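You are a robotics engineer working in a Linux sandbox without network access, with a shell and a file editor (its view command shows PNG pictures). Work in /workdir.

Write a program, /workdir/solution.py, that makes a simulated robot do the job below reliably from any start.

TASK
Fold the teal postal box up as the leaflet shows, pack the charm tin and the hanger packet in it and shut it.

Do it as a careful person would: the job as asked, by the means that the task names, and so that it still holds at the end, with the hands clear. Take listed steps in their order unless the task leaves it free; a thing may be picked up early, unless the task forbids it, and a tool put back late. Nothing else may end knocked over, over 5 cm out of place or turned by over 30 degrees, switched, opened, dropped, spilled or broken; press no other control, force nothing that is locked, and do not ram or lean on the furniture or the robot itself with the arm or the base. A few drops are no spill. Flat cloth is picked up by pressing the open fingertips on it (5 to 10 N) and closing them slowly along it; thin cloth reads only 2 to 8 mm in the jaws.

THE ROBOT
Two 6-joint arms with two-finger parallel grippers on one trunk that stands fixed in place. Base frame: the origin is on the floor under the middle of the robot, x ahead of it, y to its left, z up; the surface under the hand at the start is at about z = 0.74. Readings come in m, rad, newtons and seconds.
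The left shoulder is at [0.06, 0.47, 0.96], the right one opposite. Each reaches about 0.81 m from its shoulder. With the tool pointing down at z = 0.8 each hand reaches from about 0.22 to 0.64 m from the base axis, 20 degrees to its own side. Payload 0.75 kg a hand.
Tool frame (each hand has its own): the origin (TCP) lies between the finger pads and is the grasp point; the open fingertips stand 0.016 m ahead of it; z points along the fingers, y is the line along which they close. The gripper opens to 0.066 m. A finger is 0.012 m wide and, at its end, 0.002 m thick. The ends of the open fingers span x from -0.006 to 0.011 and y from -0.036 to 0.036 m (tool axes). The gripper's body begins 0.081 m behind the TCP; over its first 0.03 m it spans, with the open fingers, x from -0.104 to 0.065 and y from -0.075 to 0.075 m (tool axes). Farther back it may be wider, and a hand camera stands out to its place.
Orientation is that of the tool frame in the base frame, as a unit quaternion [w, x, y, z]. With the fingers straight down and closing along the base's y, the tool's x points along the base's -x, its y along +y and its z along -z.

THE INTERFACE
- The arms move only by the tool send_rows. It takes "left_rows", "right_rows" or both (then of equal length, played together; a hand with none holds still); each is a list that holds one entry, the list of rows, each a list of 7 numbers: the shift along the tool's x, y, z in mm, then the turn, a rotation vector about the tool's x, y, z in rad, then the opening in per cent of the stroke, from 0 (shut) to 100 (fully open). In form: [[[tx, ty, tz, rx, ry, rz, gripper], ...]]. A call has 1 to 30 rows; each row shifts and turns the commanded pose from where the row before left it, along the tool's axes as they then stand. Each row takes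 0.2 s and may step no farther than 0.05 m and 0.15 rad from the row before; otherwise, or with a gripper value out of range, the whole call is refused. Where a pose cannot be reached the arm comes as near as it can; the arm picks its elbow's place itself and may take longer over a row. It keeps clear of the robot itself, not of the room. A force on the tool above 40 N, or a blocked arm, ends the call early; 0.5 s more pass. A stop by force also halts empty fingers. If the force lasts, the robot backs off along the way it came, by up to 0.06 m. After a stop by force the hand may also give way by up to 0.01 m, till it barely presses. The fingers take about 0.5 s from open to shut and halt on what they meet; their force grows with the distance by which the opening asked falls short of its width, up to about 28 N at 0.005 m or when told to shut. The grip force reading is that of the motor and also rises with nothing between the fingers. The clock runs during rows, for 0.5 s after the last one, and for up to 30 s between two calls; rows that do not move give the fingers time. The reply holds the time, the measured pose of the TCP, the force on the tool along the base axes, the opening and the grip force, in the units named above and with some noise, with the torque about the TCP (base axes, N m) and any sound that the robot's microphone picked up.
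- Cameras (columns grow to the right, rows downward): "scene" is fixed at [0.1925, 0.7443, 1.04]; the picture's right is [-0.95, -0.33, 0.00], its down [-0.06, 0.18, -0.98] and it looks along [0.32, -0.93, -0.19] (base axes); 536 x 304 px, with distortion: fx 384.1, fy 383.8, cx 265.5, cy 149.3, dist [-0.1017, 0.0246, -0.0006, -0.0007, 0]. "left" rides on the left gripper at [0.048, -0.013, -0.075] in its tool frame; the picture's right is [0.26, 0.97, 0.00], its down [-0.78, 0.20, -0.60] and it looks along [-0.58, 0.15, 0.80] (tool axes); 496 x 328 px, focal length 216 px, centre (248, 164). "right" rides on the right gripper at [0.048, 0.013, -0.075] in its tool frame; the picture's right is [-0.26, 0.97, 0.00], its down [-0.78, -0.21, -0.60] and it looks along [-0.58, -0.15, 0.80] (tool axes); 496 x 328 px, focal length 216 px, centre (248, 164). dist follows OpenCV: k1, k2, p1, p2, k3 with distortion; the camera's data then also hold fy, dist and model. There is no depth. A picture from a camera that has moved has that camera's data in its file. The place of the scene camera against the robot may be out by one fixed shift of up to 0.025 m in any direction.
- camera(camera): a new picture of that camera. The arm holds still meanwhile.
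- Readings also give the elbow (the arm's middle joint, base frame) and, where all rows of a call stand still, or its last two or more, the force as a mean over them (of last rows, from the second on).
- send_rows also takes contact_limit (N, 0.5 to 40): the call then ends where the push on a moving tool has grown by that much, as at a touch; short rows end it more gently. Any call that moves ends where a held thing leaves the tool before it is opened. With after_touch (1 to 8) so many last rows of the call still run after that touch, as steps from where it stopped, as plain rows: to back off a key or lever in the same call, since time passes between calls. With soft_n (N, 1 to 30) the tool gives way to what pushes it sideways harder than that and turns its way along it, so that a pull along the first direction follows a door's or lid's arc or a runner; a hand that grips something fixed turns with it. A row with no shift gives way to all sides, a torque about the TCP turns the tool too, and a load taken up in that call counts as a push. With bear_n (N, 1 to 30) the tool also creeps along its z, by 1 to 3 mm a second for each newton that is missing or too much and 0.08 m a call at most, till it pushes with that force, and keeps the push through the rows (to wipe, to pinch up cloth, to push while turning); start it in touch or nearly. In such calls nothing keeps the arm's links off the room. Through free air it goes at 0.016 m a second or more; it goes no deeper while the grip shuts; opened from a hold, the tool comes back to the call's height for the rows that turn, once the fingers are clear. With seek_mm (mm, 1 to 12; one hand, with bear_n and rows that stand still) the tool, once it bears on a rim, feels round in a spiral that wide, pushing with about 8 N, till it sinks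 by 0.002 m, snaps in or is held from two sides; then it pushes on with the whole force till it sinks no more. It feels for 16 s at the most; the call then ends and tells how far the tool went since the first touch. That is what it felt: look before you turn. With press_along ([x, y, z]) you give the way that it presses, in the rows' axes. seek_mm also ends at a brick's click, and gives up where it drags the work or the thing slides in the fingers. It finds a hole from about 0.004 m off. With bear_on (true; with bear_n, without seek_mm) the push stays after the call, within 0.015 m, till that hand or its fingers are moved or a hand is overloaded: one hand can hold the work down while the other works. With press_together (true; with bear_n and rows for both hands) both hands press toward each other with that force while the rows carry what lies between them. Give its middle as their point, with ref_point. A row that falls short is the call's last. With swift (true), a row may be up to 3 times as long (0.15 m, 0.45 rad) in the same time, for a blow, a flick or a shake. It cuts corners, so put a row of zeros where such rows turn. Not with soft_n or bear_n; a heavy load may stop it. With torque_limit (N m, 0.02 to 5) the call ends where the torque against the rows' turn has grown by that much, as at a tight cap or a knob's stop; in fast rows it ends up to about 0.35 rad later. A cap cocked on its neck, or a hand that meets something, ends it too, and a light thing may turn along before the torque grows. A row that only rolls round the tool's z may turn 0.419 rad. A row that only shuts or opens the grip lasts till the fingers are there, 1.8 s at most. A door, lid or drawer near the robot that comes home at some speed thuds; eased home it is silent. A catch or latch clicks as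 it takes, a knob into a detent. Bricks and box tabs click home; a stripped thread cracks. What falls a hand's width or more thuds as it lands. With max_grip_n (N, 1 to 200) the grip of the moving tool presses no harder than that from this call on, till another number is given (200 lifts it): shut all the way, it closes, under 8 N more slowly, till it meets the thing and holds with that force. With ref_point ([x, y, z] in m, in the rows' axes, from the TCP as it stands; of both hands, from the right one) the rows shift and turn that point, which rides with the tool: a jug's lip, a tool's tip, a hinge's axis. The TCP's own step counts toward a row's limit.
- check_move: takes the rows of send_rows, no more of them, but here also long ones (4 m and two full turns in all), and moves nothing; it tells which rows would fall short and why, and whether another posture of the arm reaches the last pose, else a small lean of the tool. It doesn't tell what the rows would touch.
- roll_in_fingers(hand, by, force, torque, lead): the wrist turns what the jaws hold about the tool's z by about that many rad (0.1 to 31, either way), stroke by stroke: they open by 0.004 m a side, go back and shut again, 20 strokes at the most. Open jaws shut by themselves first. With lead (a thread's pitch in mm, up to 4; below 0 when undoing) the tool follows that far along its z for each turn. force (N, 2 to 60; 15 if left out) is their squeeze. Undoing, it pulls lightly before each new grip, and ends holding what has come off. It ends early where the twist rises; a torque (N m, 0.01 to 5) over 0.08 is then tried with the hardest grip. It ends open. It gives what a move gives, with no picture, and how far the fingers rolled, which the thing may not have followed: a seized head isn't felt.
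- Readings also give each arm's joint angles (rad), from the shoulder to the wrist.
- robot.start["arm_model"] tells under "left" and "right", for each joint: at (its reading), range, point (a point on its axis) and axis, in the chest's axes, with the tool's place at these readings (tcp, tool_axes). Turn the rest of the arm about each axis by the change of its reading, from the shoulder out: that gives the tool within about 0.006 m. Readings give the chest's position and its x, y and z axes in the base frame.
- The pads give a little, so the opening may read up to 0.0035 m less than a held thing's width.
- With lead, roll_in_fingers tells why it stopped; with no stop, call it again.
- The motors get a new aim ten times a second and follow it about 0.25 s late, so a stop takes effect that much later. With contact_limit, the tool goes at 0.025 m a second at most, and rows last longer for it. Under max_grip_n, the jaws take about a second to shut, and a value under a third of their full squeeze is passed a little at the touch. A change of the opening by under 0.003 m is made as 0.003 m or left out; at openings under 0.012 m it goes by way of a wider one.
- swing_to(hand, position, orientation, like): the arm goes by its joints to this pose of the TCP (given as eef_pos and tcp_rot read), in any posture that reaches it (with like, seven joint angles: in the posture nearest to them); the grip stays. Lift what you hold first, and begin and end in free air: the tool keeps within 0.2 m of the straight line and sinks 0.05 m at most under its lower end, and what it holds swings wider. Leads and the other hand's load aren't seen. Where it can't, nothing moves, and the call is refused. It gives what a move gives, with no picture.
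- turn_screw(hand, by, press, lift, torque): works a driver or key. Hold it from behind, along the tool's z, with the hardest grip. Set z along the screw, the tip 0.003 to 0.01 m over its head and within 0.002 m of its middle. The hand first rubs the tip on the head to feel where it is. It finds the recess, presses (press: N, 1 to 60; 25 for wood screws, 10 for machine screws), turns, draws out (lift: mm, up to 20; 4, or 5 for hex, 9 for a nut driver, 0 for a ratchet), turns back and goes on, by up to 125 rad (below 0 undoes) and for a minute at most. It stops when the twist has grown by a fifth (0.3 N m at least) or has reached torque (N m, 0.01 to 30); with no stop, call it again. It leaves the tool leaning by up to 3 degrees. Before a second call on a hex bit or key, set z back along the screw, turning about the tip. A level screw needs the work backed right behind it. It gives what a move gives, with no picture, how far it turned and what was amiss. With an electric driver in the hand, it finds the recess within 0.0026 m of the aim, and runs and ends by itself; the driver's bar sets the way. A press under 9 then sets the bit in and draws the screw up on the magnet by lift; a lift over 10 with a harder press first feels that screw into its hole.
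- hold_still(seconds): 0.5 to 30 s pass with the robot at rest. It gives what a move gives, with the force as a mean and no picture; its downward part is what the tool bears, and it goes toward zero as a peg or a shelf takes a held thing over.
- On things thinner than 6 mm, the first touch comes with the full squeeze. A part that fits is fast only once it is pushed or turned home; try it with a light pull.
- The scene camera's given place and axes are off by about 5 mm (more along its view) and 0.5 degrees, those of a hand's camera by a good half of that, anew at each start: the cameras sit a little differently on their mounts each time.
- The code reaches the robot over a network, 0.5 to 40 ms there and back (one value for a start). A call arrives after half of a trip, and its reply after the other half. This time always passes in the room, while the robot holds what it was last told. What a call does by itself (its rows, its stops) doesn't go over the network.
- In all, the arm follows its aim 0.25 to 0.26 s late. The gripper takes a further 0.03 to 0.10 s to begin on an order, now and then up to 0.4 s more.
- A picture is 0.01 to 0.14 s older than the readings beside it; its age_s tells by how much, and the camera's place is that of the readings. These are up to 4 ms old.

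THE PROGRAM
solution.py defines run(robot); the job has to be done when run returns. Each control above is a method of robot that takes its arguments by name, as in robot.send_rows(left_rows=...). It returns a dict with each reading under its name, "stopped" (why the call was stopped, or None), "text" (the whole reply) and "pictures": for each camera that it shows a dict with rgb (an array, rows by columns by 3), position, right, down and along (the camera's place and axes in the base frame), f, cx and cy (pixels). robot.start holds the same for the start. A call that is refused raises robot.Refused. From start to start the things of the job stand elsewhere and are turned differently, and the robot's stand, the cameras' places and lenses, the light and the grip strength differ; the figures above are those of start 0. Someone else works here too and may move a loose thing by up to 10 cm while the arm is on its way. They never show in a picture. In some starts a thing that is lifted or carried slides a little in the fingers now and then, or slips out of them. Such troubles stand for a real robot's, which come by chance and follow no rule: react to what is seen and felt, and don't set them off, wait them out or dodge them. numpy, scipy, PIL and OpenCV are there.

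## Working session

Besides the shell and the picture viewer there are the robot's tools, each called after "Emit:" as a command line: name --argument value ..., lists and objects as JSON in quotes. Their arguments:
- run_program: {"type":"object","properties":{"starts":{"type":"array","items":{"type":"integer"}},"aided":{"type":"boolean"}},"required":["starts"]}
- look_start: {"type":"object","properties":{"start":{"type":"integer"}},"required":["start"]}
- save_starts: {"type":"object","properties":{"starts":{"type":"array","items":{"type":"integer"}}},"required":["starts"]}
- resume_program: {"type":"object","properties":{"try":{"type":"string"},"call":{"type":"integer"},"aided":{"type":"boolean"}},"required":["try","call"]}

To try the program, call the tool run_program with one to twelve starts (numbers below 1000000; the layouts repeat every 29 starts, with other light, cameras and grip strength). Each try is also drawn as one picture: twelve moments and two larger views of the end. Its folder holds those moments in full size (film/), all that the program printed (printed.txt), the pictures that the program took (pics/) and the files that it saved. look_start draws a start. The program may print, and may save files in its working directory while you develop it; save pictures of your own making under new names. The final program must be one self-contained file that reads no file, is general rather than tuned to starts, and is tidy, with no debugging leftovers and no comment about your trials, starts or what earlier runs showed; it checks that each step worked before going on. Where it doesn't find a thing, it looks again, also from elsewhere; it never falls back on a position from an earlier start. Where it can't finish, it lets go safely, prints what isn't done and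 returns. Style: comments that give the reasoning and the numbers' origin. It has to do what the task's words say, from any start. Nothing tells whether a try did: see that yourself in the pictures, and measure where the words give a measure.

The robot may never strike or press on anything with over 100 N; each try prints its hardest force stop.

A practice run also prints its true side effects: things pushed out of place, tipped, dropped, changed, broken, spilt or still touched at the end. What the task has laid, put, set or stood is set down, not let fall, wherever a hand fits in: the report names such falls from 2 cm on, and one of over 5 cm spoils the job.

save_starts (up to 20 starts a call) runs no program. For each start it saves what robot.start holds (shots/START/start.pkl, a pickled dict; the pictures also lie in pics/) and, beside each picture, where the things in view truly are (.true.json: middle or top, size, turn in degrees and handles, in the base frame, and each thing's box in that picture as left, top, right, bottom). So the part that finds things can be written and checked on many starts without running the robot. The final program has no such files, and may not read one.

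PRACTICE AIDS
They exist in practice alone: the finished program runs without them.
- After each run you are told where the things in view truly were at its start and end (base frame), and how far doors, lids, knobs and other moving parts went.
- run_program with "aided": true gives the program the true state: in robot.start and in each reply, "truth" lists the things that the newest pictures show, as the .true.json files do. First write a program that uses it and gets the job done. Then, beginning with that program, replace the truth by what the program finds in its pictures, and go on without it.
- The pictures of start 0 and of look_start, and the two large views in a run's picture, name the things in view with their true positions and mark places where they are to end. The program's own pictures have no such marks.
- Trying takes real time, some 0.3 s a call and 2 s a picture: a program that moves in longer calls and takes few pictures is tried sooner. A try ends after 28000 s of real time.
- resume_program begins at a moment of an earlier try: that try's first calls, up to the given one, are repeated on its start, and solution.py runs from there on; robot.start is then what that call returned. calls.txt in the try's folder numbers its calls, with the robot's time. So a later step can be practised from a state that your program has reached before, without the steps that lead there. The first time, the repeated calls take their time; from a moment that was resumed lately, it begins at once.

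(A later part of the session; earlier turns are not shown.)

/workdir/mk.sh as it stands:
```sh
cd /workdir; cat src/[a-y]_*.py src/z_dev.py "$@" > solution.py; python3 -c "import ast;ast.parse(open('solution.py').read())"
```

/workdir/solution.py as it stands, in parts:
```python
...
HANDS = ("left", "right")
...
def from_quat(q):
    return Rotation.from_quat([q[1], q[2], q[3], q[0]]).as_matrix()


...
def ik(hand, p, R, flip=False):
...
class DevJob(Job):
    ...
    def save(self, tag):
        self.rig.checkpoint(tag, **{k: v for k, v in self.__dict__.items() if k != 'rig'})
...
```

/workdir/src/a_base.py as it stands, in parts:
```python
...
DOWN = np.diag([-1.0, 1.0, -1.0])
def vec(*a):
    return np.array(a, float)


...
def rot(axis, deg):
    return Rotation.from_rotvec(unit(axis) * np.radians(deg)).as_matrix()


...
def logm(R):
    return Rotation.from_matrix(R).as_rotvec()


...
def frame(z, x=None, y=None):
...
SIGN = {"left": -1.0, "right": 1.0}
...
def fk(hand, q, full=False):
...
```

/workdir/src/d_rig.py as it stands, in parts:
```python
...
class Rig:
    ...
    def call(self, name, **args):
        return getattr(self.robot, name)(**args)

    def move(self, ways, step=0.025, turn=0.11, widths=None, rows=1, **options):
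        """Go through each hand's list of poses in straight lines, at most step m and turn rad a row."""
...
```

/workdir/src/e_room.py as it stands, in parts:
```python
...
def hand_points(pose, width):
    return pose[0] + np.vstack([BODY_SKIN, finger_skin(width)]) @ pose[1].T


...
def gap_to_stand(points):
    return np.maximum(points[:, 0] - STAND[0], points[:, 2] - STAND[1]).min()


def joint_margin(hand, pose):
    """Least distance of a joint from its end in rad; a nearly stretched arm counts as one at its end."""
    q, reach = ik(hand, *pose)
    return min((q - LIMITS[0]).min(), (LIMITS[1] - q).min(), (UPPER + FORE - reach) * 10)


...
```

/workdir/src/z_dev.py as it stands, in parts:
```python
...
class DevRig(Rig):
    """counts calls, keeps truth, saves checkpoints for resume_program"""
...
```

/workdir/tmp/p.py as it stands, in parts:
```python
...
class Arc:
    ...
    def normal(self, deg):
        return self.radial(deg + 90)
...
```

View /workdir/tmp/m.png

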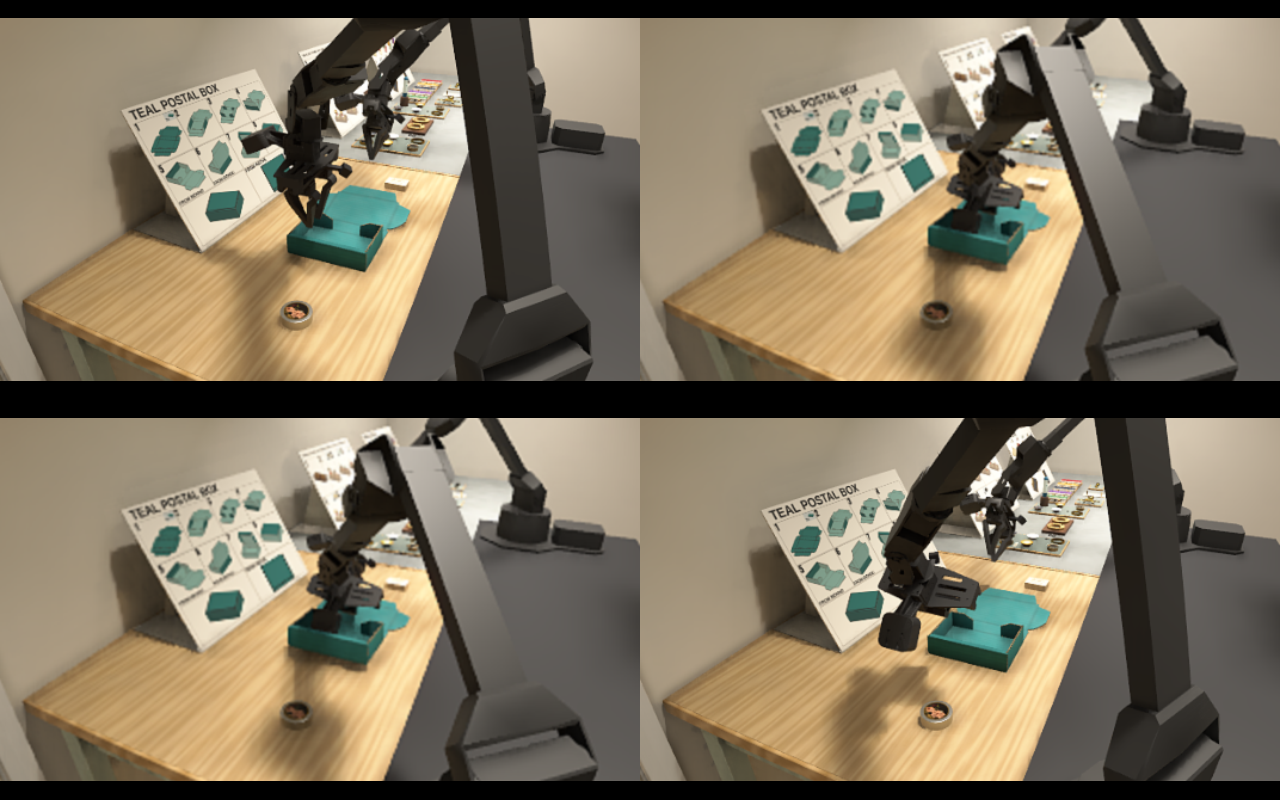

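```bash
cd /workdir/tmp; cat > fr.py <<'E'
import sys;sys.path.insert(0,'/workdir')
from solution import *
import glob
np.set_printoptions(precision=2,suppress=True,linewidth=220)
rows=[]
for d in sorted(glob.glob('/workdir/runs/0[23]*/log.pkl')+glob.glob('/workdir/runs/04*/log.pkl')):
    if '034' in d: continue
    f=open(d,'rb');prev={};bad=False
    while True:
        try: n,r,arms=pickle.load(f)
        except EOFError: break
        if r['stopped'] or 'out of reach' in r['text']: bad=True
        if bad: break
        for h in HANDS:
            a=arms[h]['d']
            if 'pushing' not in a: continue
            q=np.delete(r[h+'_joint angles'],2);qc=ik(h,*a['command'])[0]
            p=np.array(r[h+'_eef_pos']);qr=ik(h,p,from_quat(r[h+'_tcp_rot']))[0]
            if h in prev and np.abs(qc-prev[h][0]).max()>1e-4 and not a['pushing'].any() and p[2]>0.80:
                rows.append([int(d.split('/')[3][:3]),h=='right',*qc,*(qc-prev[h][0]),*(qr-qc),*(q-qr),*(qr-prev[h][1]),*a['run']])
            prev[h]=qc,qr
A=np.array(rows);np.save('fr.npy',A);print(A.shape)
for s in (0,1):
  B=A[A[:,1]==s];print('hand',s,'read-ik',np.degrees(B[:,20:26].mean(0)),np.degrees(B[:,20:26].std(0)))
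  for j in range(6):
    d=B[:,8+j] if j>2 else B[:,32+j];e=np.degrees(B[:,14+j])
    print(j,'down',np.percentile(e[d<-0.02],[5,25,50,75,95]),'up',np.percentile(e[d>0.02],[5,25,50,75,95]))
E
python3 fr.py
```

```text
(215, 35)
hand 0 read-ik [-0.01 -0.    0.    0.    0.03 -0.05] [0.04 0.05 0.07 0.13 0.08 0.13]
0 down [-0.2  -0.1   0.01  0.09  0.18] up [-0.31 -0.24 -0.16 -0.08  0.02]
1 down [0.47 0.78 0.96 1.14 1.3 ] up [-0.69 -0.51 -0.4  -0.31  0.1 ]
2 down [-0.7   0.01  0.2   0.45  0.71] up [-0.84 -0.75 -0.59 -0.51 -0.24]
3 down [-0.2   0.18  0.37  0.56  0.9 ] up [-0.63 -0.13  0.04  0.35  0.71]
4 down [0.13 0.3  0.42 0.67 0.96] up [-0.31 -0.11  0.13  0.25  0.6 ]
5 down [-0.67 -0.14  0.14  0.35  0.57] up [-0.82 -0.6  -0.34 -0.1   0.38]
hand 1 read-ik [-0.01  0.01 -0.   -0.01  0.02 -0.04] [0.04 0.05 0.07 0.1  0.09 0.12]
0 down [-0.15  0.02  0.13  0.21  0.31] up [-0.26 -0.17 -0.07  0.05  0.18]
1 down [0.93 1.07 1.24 1.44 1.72] up [-0.47 -0.37 -0.18 -0.03  0.38]
2 down [-0.74 -0.28 -0.02  0.11  0.43] up [-1.18 -0.98 -0.85 -0.68 -0.45]
3 down [-0.44 -0.1   0.18  0.36  0.8 ] up [-0.82 -0.22 -0.06  0.09  0.3 ]
4 down [0.1  0.33 0.47 0.65 0.83] up [-0.24  0.02  0.11  0.35  0.73]
5 down [-0.4  -0.18  0.06  0.19  0.56] up [-0.87 -0.37 -0.01  0.18  0.93]
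```

```bash
cd /workdir
cat > tmp/e.py <<'E'
def run(robot):
    g=DevRig(robot);rng=np.random.default_rng(1);data={h:[] for h in HANDS}
    g.move({h:(vec(0.3,-SIGN[h]*0.22,0.98),DOWN) for h in HANDS})
    qs={h:ik(h,*g.arms[h].command)[0] for h in HANDS}
    for k in range(150):
        paths={}
        n=int(rng.integers(1,5))
        for h in HANDS:
            s=-SIGN[h]
            while True:
                if k%6==0:
                    R=frame(vec(rng.uniform(-0.5,0.5),-s*rng.uniform(-0.1,1.0),-1),x=rot(Z,rng.uniform(0,360))@X)
                    q=ik(h,vec(rng.uniform(0.27,0.44),s*rng.uniform(0.11,0.25),rng.uniform(0.83,0.92)),R)[0]
                else: q=qs[h]+rng.normal(0,1,6)*[0.003,0.01,0.01,0.03,0.03][k%6-1]
                p,R=fk(h,q)
                if joint_margin(h,(p,R))>0.1 and p[2]>0.815 and gap_to_stand(hand_points((p,R),0.066))>0.03 and (s*hand_points((p,R),0.066)[:,1]).min()>0.02 and hand_points((p,R),0.066)[:,0].max()<0.53 and abs(q[5]-qs[h][5])<2.5: break
            paths[h]=qs[h],q;qs[h]=q
        n=max(n,*(int(np.abs(b-a).max()/0.06)+1 for a,b in paths.values()))
        for first in range(0,n,30):
            rows={}
            for h,(a,b) in paths.items():
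                out=[]
                for i in range(first,min(n,first+30)):
                    (p0,R0),(p1,R1)=g.arms[h].command,fk(h,a+(b-a)*(i+1)/n);g.arms[h].command=p1,R1
                    out.append([float(v) for v in (*(R0.T@(p1-p0)*1000),*logm(R0.T@R1),100)])
                rows[h+'_rows']=[out]
            r=g.call('send_rows',**rows)
        r2=g.call('hold_still',seconds=1.5) if k%5==0 else r
        for h in HANDS: data[h].append([*qs[h],*ik(h,np.array(r[h+'_eef_pos']),from_quat(r[h+'_tcp_rot']))[0],*ik(h,np.array(r2[h+'_eef_pos']),from_quat(r2[h+'_tcp_rot']))[0],n,*np.delete(r[h+'_joint angles'],2)])
    pickle.dump(data,open('fr.pkl','wb'))
E
sh mk.sh tmp/cal.py tmp/e.py
```

```text
(no output)
```

Emit:
run_program --starts '[10,2]' --aided true

```text
start 10: the program ran to its end; ended at 350 s after 193 calls; force stops 0; side effects: none; picture: runs/042_start10/film.png
truly, at the start (base frame, m): teal postal box middle [0.332, -0.012, 0.741], turned -106.0 degrees; charm tin middle [0.35, 0.272, 0.748], turned -37.0 degrees; teal postal box inside top [0.333, -0.012, 0.743], turned -106.0 degrees; hanger packet middle [0.331, -0.245, 0.748], turned -1.0 degrees; teal postal box left side middle [0.358, 0.081, 0.741], turned to 0.0 degrees (shut 90.0, open 0.0); teal postal box left front ear middle [0.285, 0.101, 0.741], turned to -0.0 degrees (shut 90.0, open 0.0); teal postal box right back ear middle [0.376, -0.124, 0.741], turned to 0.0 degrees (shut 90.0, open 0.0); teal postal box left back ear middle [0.428, 0.061, 0.741], turned to 0.0 degrees (shut 90.0, open 0.0); teal postal box right lid wing middle [0.448, -0.133, 0.741], turned to 0.0 degrees (shut 90.0, open 0.0); teal postal box front wall middle [0.261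, 0.008, 0.741], turned to -0.0 degrees (shut 90.0, open 0.0); teal postal box right side middle [0.306, -0.104, 0.741], turned to 0.0 degrees (shut 90.0, open 0.0); teal postal box wall top middle [0.239, 0.014, 0.741], turned to -0.0 degrees (shut 90.0, open 0.0); teal postal box inner wall middle [0.217, 0.02, 0.741], turned to 0.0 degrees (shut 90.0, open 0.0); teal postal box back wall middle [0.403, -0.032, 0.741], turned to -0.0 degrees (shut 90.0, open 0.0); teal postal box lid middle [0.469, -0.05, 0.741], turned to -0.0 degrees (shut 90.0, open 0.0); teal postal box left lid wing middle [0.494, 0.032, 0.741], turned to 0.0 degrees (shut 90.0, open 0.0)
truly, at the end (base frame, m): teal postal box middle [0.332, -0.012, 0.741], turned -106.0 degrees; charm tin middle [0.35, 0.272, 0.748], turned -37.0 degrees; teal postal box inside top [0.333, -0.012, 0.743], turned -106.0 degrees; hanger packet middle [0.331, -0.245, 0.748], turned -1.0 degrees; teal postal box left side middle [0.358, 0.081, 0.741], turned to 0.0 degrees (shut 90.0, open 0.0); teal postal box left back ear middle [0.428, 0.061, 0.741], turned to 0.0 degrees (shut 90.0, open 0.0); teal postal box left front ear middle [0.285, 0.101, 0.741], turned to -0.0 degrees (shut 90.0, open 0.0); teal postal box right side middle [0.306, -0.104, 0.741], turned to 0.0 degrees (shut 90.0, open 0.0); teal postal box right back ear middle [0.376, -0.124, 0.741], turned to 0.0 degrees (shut 90.0, open 0.0); teal postal box left lid wing middle [0.494, 0.032, 0.741], turned to 0.0 degrees (shut 90.0, open 0.0); teal postal box right front ear middle [0.234, -0.084, 0.741], turned to -0.0 degrees (shut 90.0, open 0.0); teal postal box back wall middle [0.403, -0.032, 0.741], turned to -0.0 degrees (shut 90.0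, open 0.0); teal postal box front wall middle [0.261, 0.008, 0.741], turned to -0.0 degrees (shut 90.0, open 0.0); teal postal box right lid wing middle [0.448, -0.133, 0.741], turned to 0.0 degrees (shut 90.0, open 0.0); teal postal box wall top middle [0.239, 0.014, 0.741], turned to -0.0 degrees (shut 90.0, open 0.0); teal postal box inner wall middle [0.217, 0.02, 0.741], turned to 0.0 degrees (shut 90.0, open 0.0)
truly, parts that move: teal postal box left side turns from 90 (shut) to 0 (open) degrees: 0 at the start, 0 to 0 on the way, 0 at the end; teal postal box left front ear turns from 90 (shut) to 0 (open) degrees: -0 at the start, -0 to -0 on the way, -0 at the end; teal postal box right back ear turns from 90 (shut) to 0 (open) degrees: 0 at the start, 0 to 0 on the way, 0 at the end; teal postal box left back ear turns from 90 (shut) to 0 (open) degrees: 0 at the start, 0 to 0 on the way, 0 at the end; teal postal box right lid wing turns from 90 (shut) to 0 (open) degrees: 0 at the start, 0 to 0 on the way, 0 at the end; teal postal box front wall turns from 90 (shut) to 0 (open) degrees: -0 at the start, -0 to -0 on the way, -0 at the end; teal postal box right side turns from 90 (shut) to 0 (open) degrees: 0 at the start, 0 to 0 on the way, 0 at the end; teal postal box wall top turns from 90 (shut) to 0 (open) degrees: -0 at the start, -0 to -0 on the way, -0 at the end

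start 2: the program ran to its end; ended at 357 s after 193 calls; force stops 0; side effects: none; picture: runs/042_start2/film.png
truly, at the start (base frame, m): teal postal box middle [0.399, 0.024, 0.741], turned -123.0 degrees; charm tin middle [0.493, 0.212, 0.748], turned -138.0 degrees; teal postal box inside top [0.4, 0.023, 0.743], turned -123.0 degrees; hanger packet middle [0.531, -0.323, 0.748], turned 20.0 degrees; teal postal box wall top middle [0.318, 0.077, 0.741], turned to -0.0 degrees (shut 90.0, open 0.0); teal postal box inner wall middle [0.299, 0.089, 0.741], turned to 0.0 degrees (shut 90.0, open 0.0); teal postal box front wall middle [0.337, 0.064, 0.741], turned to -0.0 degrees (shut 90.0, open 0.0); teal postal box left front ear middle [0.389, 0.145, 0.741], turned to -0.0 degrees (shut 90.0, open 0.0); teal postal box left side middle [0.451, 0.104, 0.741], turned to 0.0 degrees (shut 90.0, open 0.0); teal postal box right front ear middle [0.283, -0.015, 0.741], turned to -0.0 degrees (shut 90.0, open 0.0); teal postal box right side middle [0.346, -0.057, 0.741], turned to 0.0 degrees (shut 90.0, open 0.0); teal postal box back wall middle [0.46, -0.017, 0.741], turned to -0.0 degrees (shut 90.0, open 0.0); teal postal box left back ear middle [0.512, 0.064, 0.741], turned to 0.0 degrees (shut 90.0, open 0.0); teal postal box right back ear middle [0.407, -0.097, 0.741], turned to 0.0 degrees (shut 90.0, open 0.0); teal postal box lid middle [0.518, -0.055, 0.741], turned to -0.0 degrees (shut 90.0, open 0.0); teal postal box left lid wing middle [0.567, 0.016, 0.741], turned to 0.0 degrees (shut 90.0, open 0.0)
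truly, at the end (base frame, m): teal postal box middle [0.399, 0.024, 0.741], turned -123.0 degrees; charm tin middle [0.493, 0.212, 0.748], turned -138.0 degrees; teal postal box inside top [0.4, 0.023, 0.743], turned -123.0 degrees; hanger packet middle [0.531, -0.323, 0.748], turned 20.0 degrees; teal postal box left front ear middle [0.389, 0.145, 0.741], turned to -0.0 degrees (shut 90.0, open 0.0); teal postal box left side middle [0.451, 0.104, 0.741], turned to 0.0 degrees (shut 90.0, open 0.0); teal postal box front wall middle [0.337, 0.064, 0.741], turned to -0.0 degrees (shut 90.0, open 0.0); teal postal box wall top middle [0.318, 0.077, 0.741], turned to -0.0 degrees (shut 90.0, open 0.0); teal postal box inner wall middle [0.299, 0.089, 0.741], turned to 0.0 degrees (shut 90.0, open 0.0); teal postal box left back ear middle [0.512, 0.064, 0.741], turned to 0.0 degrees (shut 90.0, open 0.0); teal postal box right back ear middle [0.407, -0.097, 0.741], turned to 0.0 degrees (shut 90.0, open 0.0); teal postal box back wall middle [0.46, -0.017, 0.741], turned to -0.0 degrees (shut 90.0, open 0.0); teal postal box right front ear middle [0.283, -0.015, 0.741], turned to -0.0 degrees (shut 90.0, open 0.0); teal postal box right side middle [0.346, -0.057, 0.741], turned to 0.0 degrees (shut 90.0, open 0.0); teal postal box right lid wing middle [0.472, -0.128, 0.741], turned to 0.0 degrees (shut 90.0, open 0.0); teal postal box left lid wing middle [0.567, 0.016, 0.741], turned to 0.0 degrees (shut 90.0, open 0.0)
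truly, parts that move: teal postal box wall top turns from 90 (shut) to 0 (open) degrees: -0 at the start, -0 to -0 on the way, -0 at the end; teal postal box inner wall turns from 90 (shut) to 0 (open) degrees: 0 at the start, 0 to 0 on the way, 0 at the end; teal postal box front wall turns from 90 (shut) to 0 (open) degrees: -0 at the start, -0 to -0 on the way, -0 at the end; teal postal box left front ear turns from 90 (shut) to 0 (open) degrees: -0 at the start, -0 to -0 on the way, -0 at the end; teal postal box left side turns from 90 (shut) to 0 (open) degrees: 0 at the start, 0 to 0 on the way, 0 at the end; teal postal box right front ear turns from 90 (shut) to 0 (open) degrees: -0 at the start, -0 to -0 on the way, -0 at the end; teal postal box right side turns from 90 (shut) to 0 (open) degrees: 0 at the start, 0 to 0 on the way, 0 at the end; teal postal box back wall turns from 90 (shut) to 0 (open) degrees: -0 at the start, -0 to -0 on the way, -0 at the end
```

```bash
cd /workdir; ls; ls src tmp runs | head -150; wc -l src/*.py
```

```text
mk.sh
pics
runs
shots
show.py
solution.py
src
start0
tmp
runs:
003_start0
004_start1
005_start10
005_start2
005_start6
006_start2
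007_start10
007_start2
008_start10
009_start10
010_start10
011_start10
012_start10
013_start10
014_start10
015_start10
016_start10
017_start10
018_start10
019_start10
020_start10
021_start10
022_start10
023_start10
024_start10
025_start10
026_start10
027_start10
028_start10
029_start10
030_start10
031_start10
032_start10
033_start10
034_start10
035_start10
036_start10
037_start10
038_start10
039_start10
040_start10
041_start10
042_start10
042_start2

src:
a_base.py
b_model.py
c_see.py
d_rig.py
e_room.py
f_job.py
z_dev.py

tmp:
a.png
avg.png
b_rig0.py
cal.py
e.py
e1.py
e2.py
e3.py
fing.py
fit0.py
fits.pkl
fk.py
fr.npy
fr.py
grid.py
half.txt
kin.py
lg.py
m.png
m1.png
off.py
p.py
rect.py
t.py
top.py
vv.py
  111 src/a_base.py
  181 src/b_model.py
  301 src/c_see.py
  207 src/d_rig.py
   43 src/e_room.py
  425 src/f_job.py
  110 src/z_dev.py
 1378 total
```

```bash
cd /workdir; cat src/a_base.py src/b_model.py
```

```text
from functools import lru_cache
from itertools import permutations, product

import numpy as np
import cv2
from scipy.spatial.transform import Rotation, Slerp
from scipy.optimize import least_squares
from scipy import ndimage
from scipy.spatial import cKDTree

X, Y, Z = np.eye(3)
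HANDS = ("left", "right")
SHOULDER = {"left": np.array([0.06, 0.47, 0.96]), "right": np.array([0.06, -0.47, 0.96])}
UPPER, FORE, HAND = 0.3058, 0.300, 0.1997
DOWN = np.diag([-1.0, 1.0, -1.0])


def vec(*a):
    return np.array(a, float)


def unit(a):
    return np.asarray(a, float) / np.linalg.norm(a)


def wrap(angle):
    return (angle + np.pi) % (2 * np.pi) - np.pi


def rot(axis, deg):
    return Rotation.from_rotvec(unit(axis) * np.radians(deg)).as_matrix()


def expm(rv):
    return cv2.Rodrigues(np.asarray(rv, float))[0]


def logm(R):
    return Rotation.from_matrix(R).as_rotvec()


def from_quat(q):
    return Rotation.from_quat([q[1], q[2], q[3], q[0]]).as_matrix()


def to_quat(R):
    q = Rotation.from_matrix(R).as_quat()
    return [float(q[3]), float(q[0]), float(q[1]), float(q[2])]


def frame(z, x=None, y=None):
    z = unit(z)
    if x is not None:
        y = unit(np.cross(z, x))
    else:
        y = unit(y - z * np.dot(y, z))
    return np.column_stack([np.cross(y, z), y, z])


def ry(a):
    c, s = np.cos(a), np.sin(a)
    return np.array([[c, 0, s], [0, 1, 0], [-s, 0, c]])


def rz(a):
    c, s = np.cos(a), np.sin(a)
    return np.array([[c, -s, 0], [s, c, 0], [0, 0, 1]])


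def rx(a):
    c, s = np.cos(a), np.sin(a)
    return np.array([[1, 0, 0], [0, c, -s], [0, s, c]])


SIGN = {"left": -1.0, "right": 1.0}
KNEE = 0.196


def fk(hand, q, full=False):
    s = SIGN[hand]
    A = rz(s * q[0])
    elbow = SHOULDER[hand] + A @ ry(q[1] + KNEE) @ Z * UPPER
    B = A @ ry(q[1] + q[2])
    wrist = elbow + B @ Z * FORE
    C = B @ rz(s * q[3]) @ ry(q[4])
    R = C @ rz(s * q[5])
    p = wrist + R[:, 2] * HAND
    if full:
        axes = np.array([s * Z, A[:, 1], A[:, 1], s * B[:, 2], C[:, 1], s * C[:, 2]])
        pts = np.array([SHOULDER[hand], SHOULDER[hand], elbow, wrist, wrist, wrist])
        return p, R, axes, pts
    return p, R


def ik(hand, p, R, flip=False):
    s = SIGN[hand]
    w = p - R[:, 2] * HAND - SHOULDER[hand]
    d = np.linalg.norm(w)
    dd = min(d, UPPER + FORE - 1e-6)
    phi = np.arctan2(w[1], w[0])
    pitch = np.arctan2(np.hypot(w[0], w[1]), w[2])
    a = np.arccos((UPPER**2 + dd**2 - FORE**2) / (2 * UPPER * dd))
    b = np.arccos((FORE**2 + dd**2 - UPPER**2) / (2 * FORE * dd))
    q1 = pitch - a - KNEE
    q2 = pitch + b - q1
    W = (rz(phi) @ ry(q1 + q2)).T @ R
    q4 = np.arccos(np.clip(W[2, 2], -1, 1)) * (-1 if flip else 1)
    k = np.sign(q4) or 1
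    q3 = np.arctan2(k * W[1, 2], k * W[0, 2])
    q5 = np.arctan2(k * W[2, 1], -k * W[2, 0])
    return vec(s * phi, q1, q2, s * q3, q4, s * q5), d


# ---------------------------------------------------------------- the box as a chain of panels
TABLE = 0.740
CARD = 0.0028


def _mirror(half):
    return half + [(-u, v) for u, v in half[::-1]]


def _panels():
    out = {"base": (None, (0, 0), (0, 1), _mirror([(76.5, -54.2), (76.5, 54.2)])),
           "front": ("base", (0, -54.2), (0, -1), _mirror([(77.5, -93.2), (77.5, -54.2)])),
           "top": ("front", (0, -93.2), (0, -1), _mirror([(74, -99.9), (74, -93.2)])),
           "inner": ("top", (0, -99.9), (0, -1), _mirror([(71, -137), (74, -99.9)])),
           "back": ("base", (0, 54.2), (0, 1), _mirror([(76.5, 54.2), (76.5, 93.1)])),
           "lid": ("back", (0, 93.1), (0, 1), _mirror([(72, 93.1), (72, 191.1)])),
           "flap": ("lid", (0, 191.1), (0, 1), _mirror([(66.7, 191.1), (55.5, 221.3)]))}
    for tag, s in (("R", 1), ("L", -1)):
        def own(pts):
            return [(s * u, v) for u, v in pts[::s]]
        out["side" + tag] = ("base", (s * 76.5, 0), (s, 0),
                             own([(76.5, -50.7), (115.5, -50.7), (115.5, 50.7), (76.5, 50.7)]))
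        out["fear" + tag] = ("side" + tag, (s * 96.7, -50.7), (0, -1),
                             own([(79.3, -100), (104, -100), (113.8, -81), (113.8, -50.7), (79.3, -50.7)]))
        out["bear" + tag] = ("side" + tag, (s * 96.7, 50.7), (0, 1),
                             own([(79.3, 50.7), (113.8, 50.7), (113.8, 78), (104, 97), (79.3, 97)]))
        out["wing" + tag] = ("lid", (s * 72, 142), (s, 0),
                             own([(72, 97), (80, 101.5), (89.5, 109.5), (103.8, 133), (103.8, 171.3), (72, 185)]))
    return out


class Panel:
    def __init__(self, name, parent, hinge, outward, outline):
        self.name, self.parent = name, parent
        self.hinge = vec(*hinge, 0) / 1000
        self.outward = vec(*outward, 0)
        self.axis = np.cross(self.outward, Z)
        self.corners = np.array([(u, v, 0) for u, v in outline], float) / 1000
        along = np.roll(self.corners, -1, 0) - self.corners
        self.lengths = np.linalg.norm(along, axis=1)
        self.along = along / self.lengths[:, None]
        self.normals = np.cross(self.along, Z)


PANELS = {name: Panel(name, *data) for name, data in _panels().items()}
HINGES = [name for name in PANELS if name != "base"]


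def lineage(name):
    return [] if name == "base" else lineage(PANELS[name].parent) + [name]


class Box:
    """Pose of the floor panel's middle (x, y, z, two small tilts, yaw) and the creases' angles."""

    def __init__(self, x, y, yaw):
        self.x = np.zeros(6 + len(HINGES))
        self.x[:6] = x, y, TABLE + CARD / 2, 0, 0, yaw

    def copy(self, **angles):
        other = Box(0, 0, 0)
        other.x = self.x.copy()
        for name, deg in angles.items():
            other[name] = deg
        return other

    def __getitem__(self, name):
        return np.degrees(self.x[6 + HINGES.index(name)])

    def __setitem__(self, name, deg):
        self.x[6 + HINGES.index(name)] = np.radians(deg)

    @property
    def R(self):
        return expm(vec(self.x[3], self.x[4], 0)) @ rz(self.x[5])

    def at(self, u, v, w):
        """Base-frame point from millimetres along, across and above the table."""
        return vec(self.x[0], self.x[1], TABLE) + rz(self.x[5]) @ vec(u, v, w) / 1000

    def dir(self, u, v, w):
        return rz(self.x[5]) @ unit(vec(u, v, w))

    def local(self, p):
        return (np.asarray(p) - vec(self.x[0], self.x[1], TABLE)) @ rz(self.x[5]) * 1000

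    def frames(self):
        out = {"base": (self.R, self.x[:3])}
        for name, angle in zip(HINGES, self.x[6:]):
            panel = PANELS[name]
            R, t = out[panel.parent]
            turn = expm(panel.axis * angle)
            out[name] = (R @ turn, t + R @ (panel.hinge - turn @ panel.hinge))
        return out

    def on(self, name, u, v, w=0):
        """Where the point (u, v) of the flat blank now is, w mm off the panel's inner face side."""
        R, t = self.frames()[name]
        return t + R @ vec(u, v, w) / 1000

    def __str__(self):
        return "(%.4f %.4f %.1f) " % (self.x[0], self.x[1], np.degrees(self.x[5])) + " ".join(
            "%s=%.0f" % (n, self[n]) for n in HINGES if abs(self[n]) > 1.5)


def _edge_samples(step=0.005):
    rows = []
    for k, panel in enumerate(PANELS.values()):
        for a, d, n, length in zip(panel.corners, panel.along, panel.normals, panel.lengths):
            count = int(length / step)
            for s in (np.arange(count) + 0.5) / max(count, 1):
                rows.append([k, *(a + d * length * s), *d, *n])
    rows = np.array(rows)
    return rows[:, 0].astype(int), rows[:, 1:4], rows[:, 4:7], rows[:, 7:10]


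EDGE_PANEL, EDGE_POINT, EDGE_ALONG, EDGE_OUT = _edge_samples()
MOVES = np.array([[hinge in lineage(name) for hinge in HINGES] for name in PANELS])


def cast(frames, origin, rays, grow=0.0):
    """Nearest panel along each ray (-1: none) and its distance in ray lengths."""
    best = np.full(len(rays), np.inf)
    which = np.full(len(rays), -1)
    for k, (name, (R, t)) in enumerate(frames.items()):
        panel = PANELS[name]
        o, d = (origin - t) @ R, rays @ R
        normals = np.vstack([panel.normals, Z, -Z])
        limits = np.r_[(panel.normals * panel.corners).sum(1) + grow, CARD / 2, CARD / 2]
        rate = d @ normals.T
        rate[np.abs(rate) < 1e-9] = 1e-9
        s = (limits - normals @ o) / rate
        enter = np.where(rate < 0, s, -np.inf).max(1)
        leave = np.where(rate > 0, s, np.inf).min(1)
        hit = (enter < leave) & (enter > 0) & (enter < best)
        best[hit], which[hit] = enter[hit], k
    return which, best


# ---------------------------------------------------------------- the fingers
def finger(width, side, back=False):
    """Corners of one finger's tapering end in the tool frame; with back, of the whole finger."""
    pts = [(x, y, 16.1) for x in (-1.4, 8.1) for y in (0.1, 2.8)]
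    pts += [(x, y, -30) for x in (-17.9, 17.9) for y in (4.55, 21.3)]
    if back:
        pts += [(x, y, -52) for x in (-22, 31) for y in (4.5, 25)]
        pts += [(x, y, -74) for x in (-20, 20) for y in (4.5, 25)]
    pts = np.array(pts) / 1000
    pts[:, 1] = side * (pts[:, 1] + width / 2)
    return pts


def cuboid(x, y, z):
    return np.array([(a, b, c) for a in x for b in y for c in z]) / 1000


HAND_BODY = [cuboid((-24, 24), (-75, 75), (-112, -74)), cuboid((-104, -20), (-30, 30), (-150, -100)),
             cuboid((20, 65), (-28, 28), (-100, -68)), cuboid((-32, 32), (-35, 35), (-230, -110))]


def skin(corners, step=0.012):
    """Points all over a block whose eight corners are listed as cuboid lists them."""
    block = corners.reshape(2, 2, 2, 3)
    counts = [int(np.linalg.norm(np.diff(block, axis=k), axis=-1).max() / step) + 2 for k in range(3)]
    s = np.stack(np.meshgrid(*(np.linspace(0, 1, n) for n in counts)), -1).reshape(-1, 3)
    s = s[((s == 0) | (s == 1)).any(1)]
    return np.einsum("ni,nj,nk,ijkc->nc", *(np.column_stack([1 - t, t]) for t in s.T), block)


BODY_SKIN = np.vstack([skin(part) for part in HAND_BODY])


@lru_cache(maxsize=None)
def _shut_finger_skin(side, step):
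    return np.vstack([skin(finger(0, side, True)[k:k + 8], step if k == 0 else 0.008) for k in (0, 4, 8)])


def finger_skin(width, sides=(-1, 1), step=0.006):
    return np.vstack([_shut_finger_skin(s, step) + Y * s * width / 2 for s in sides])
```

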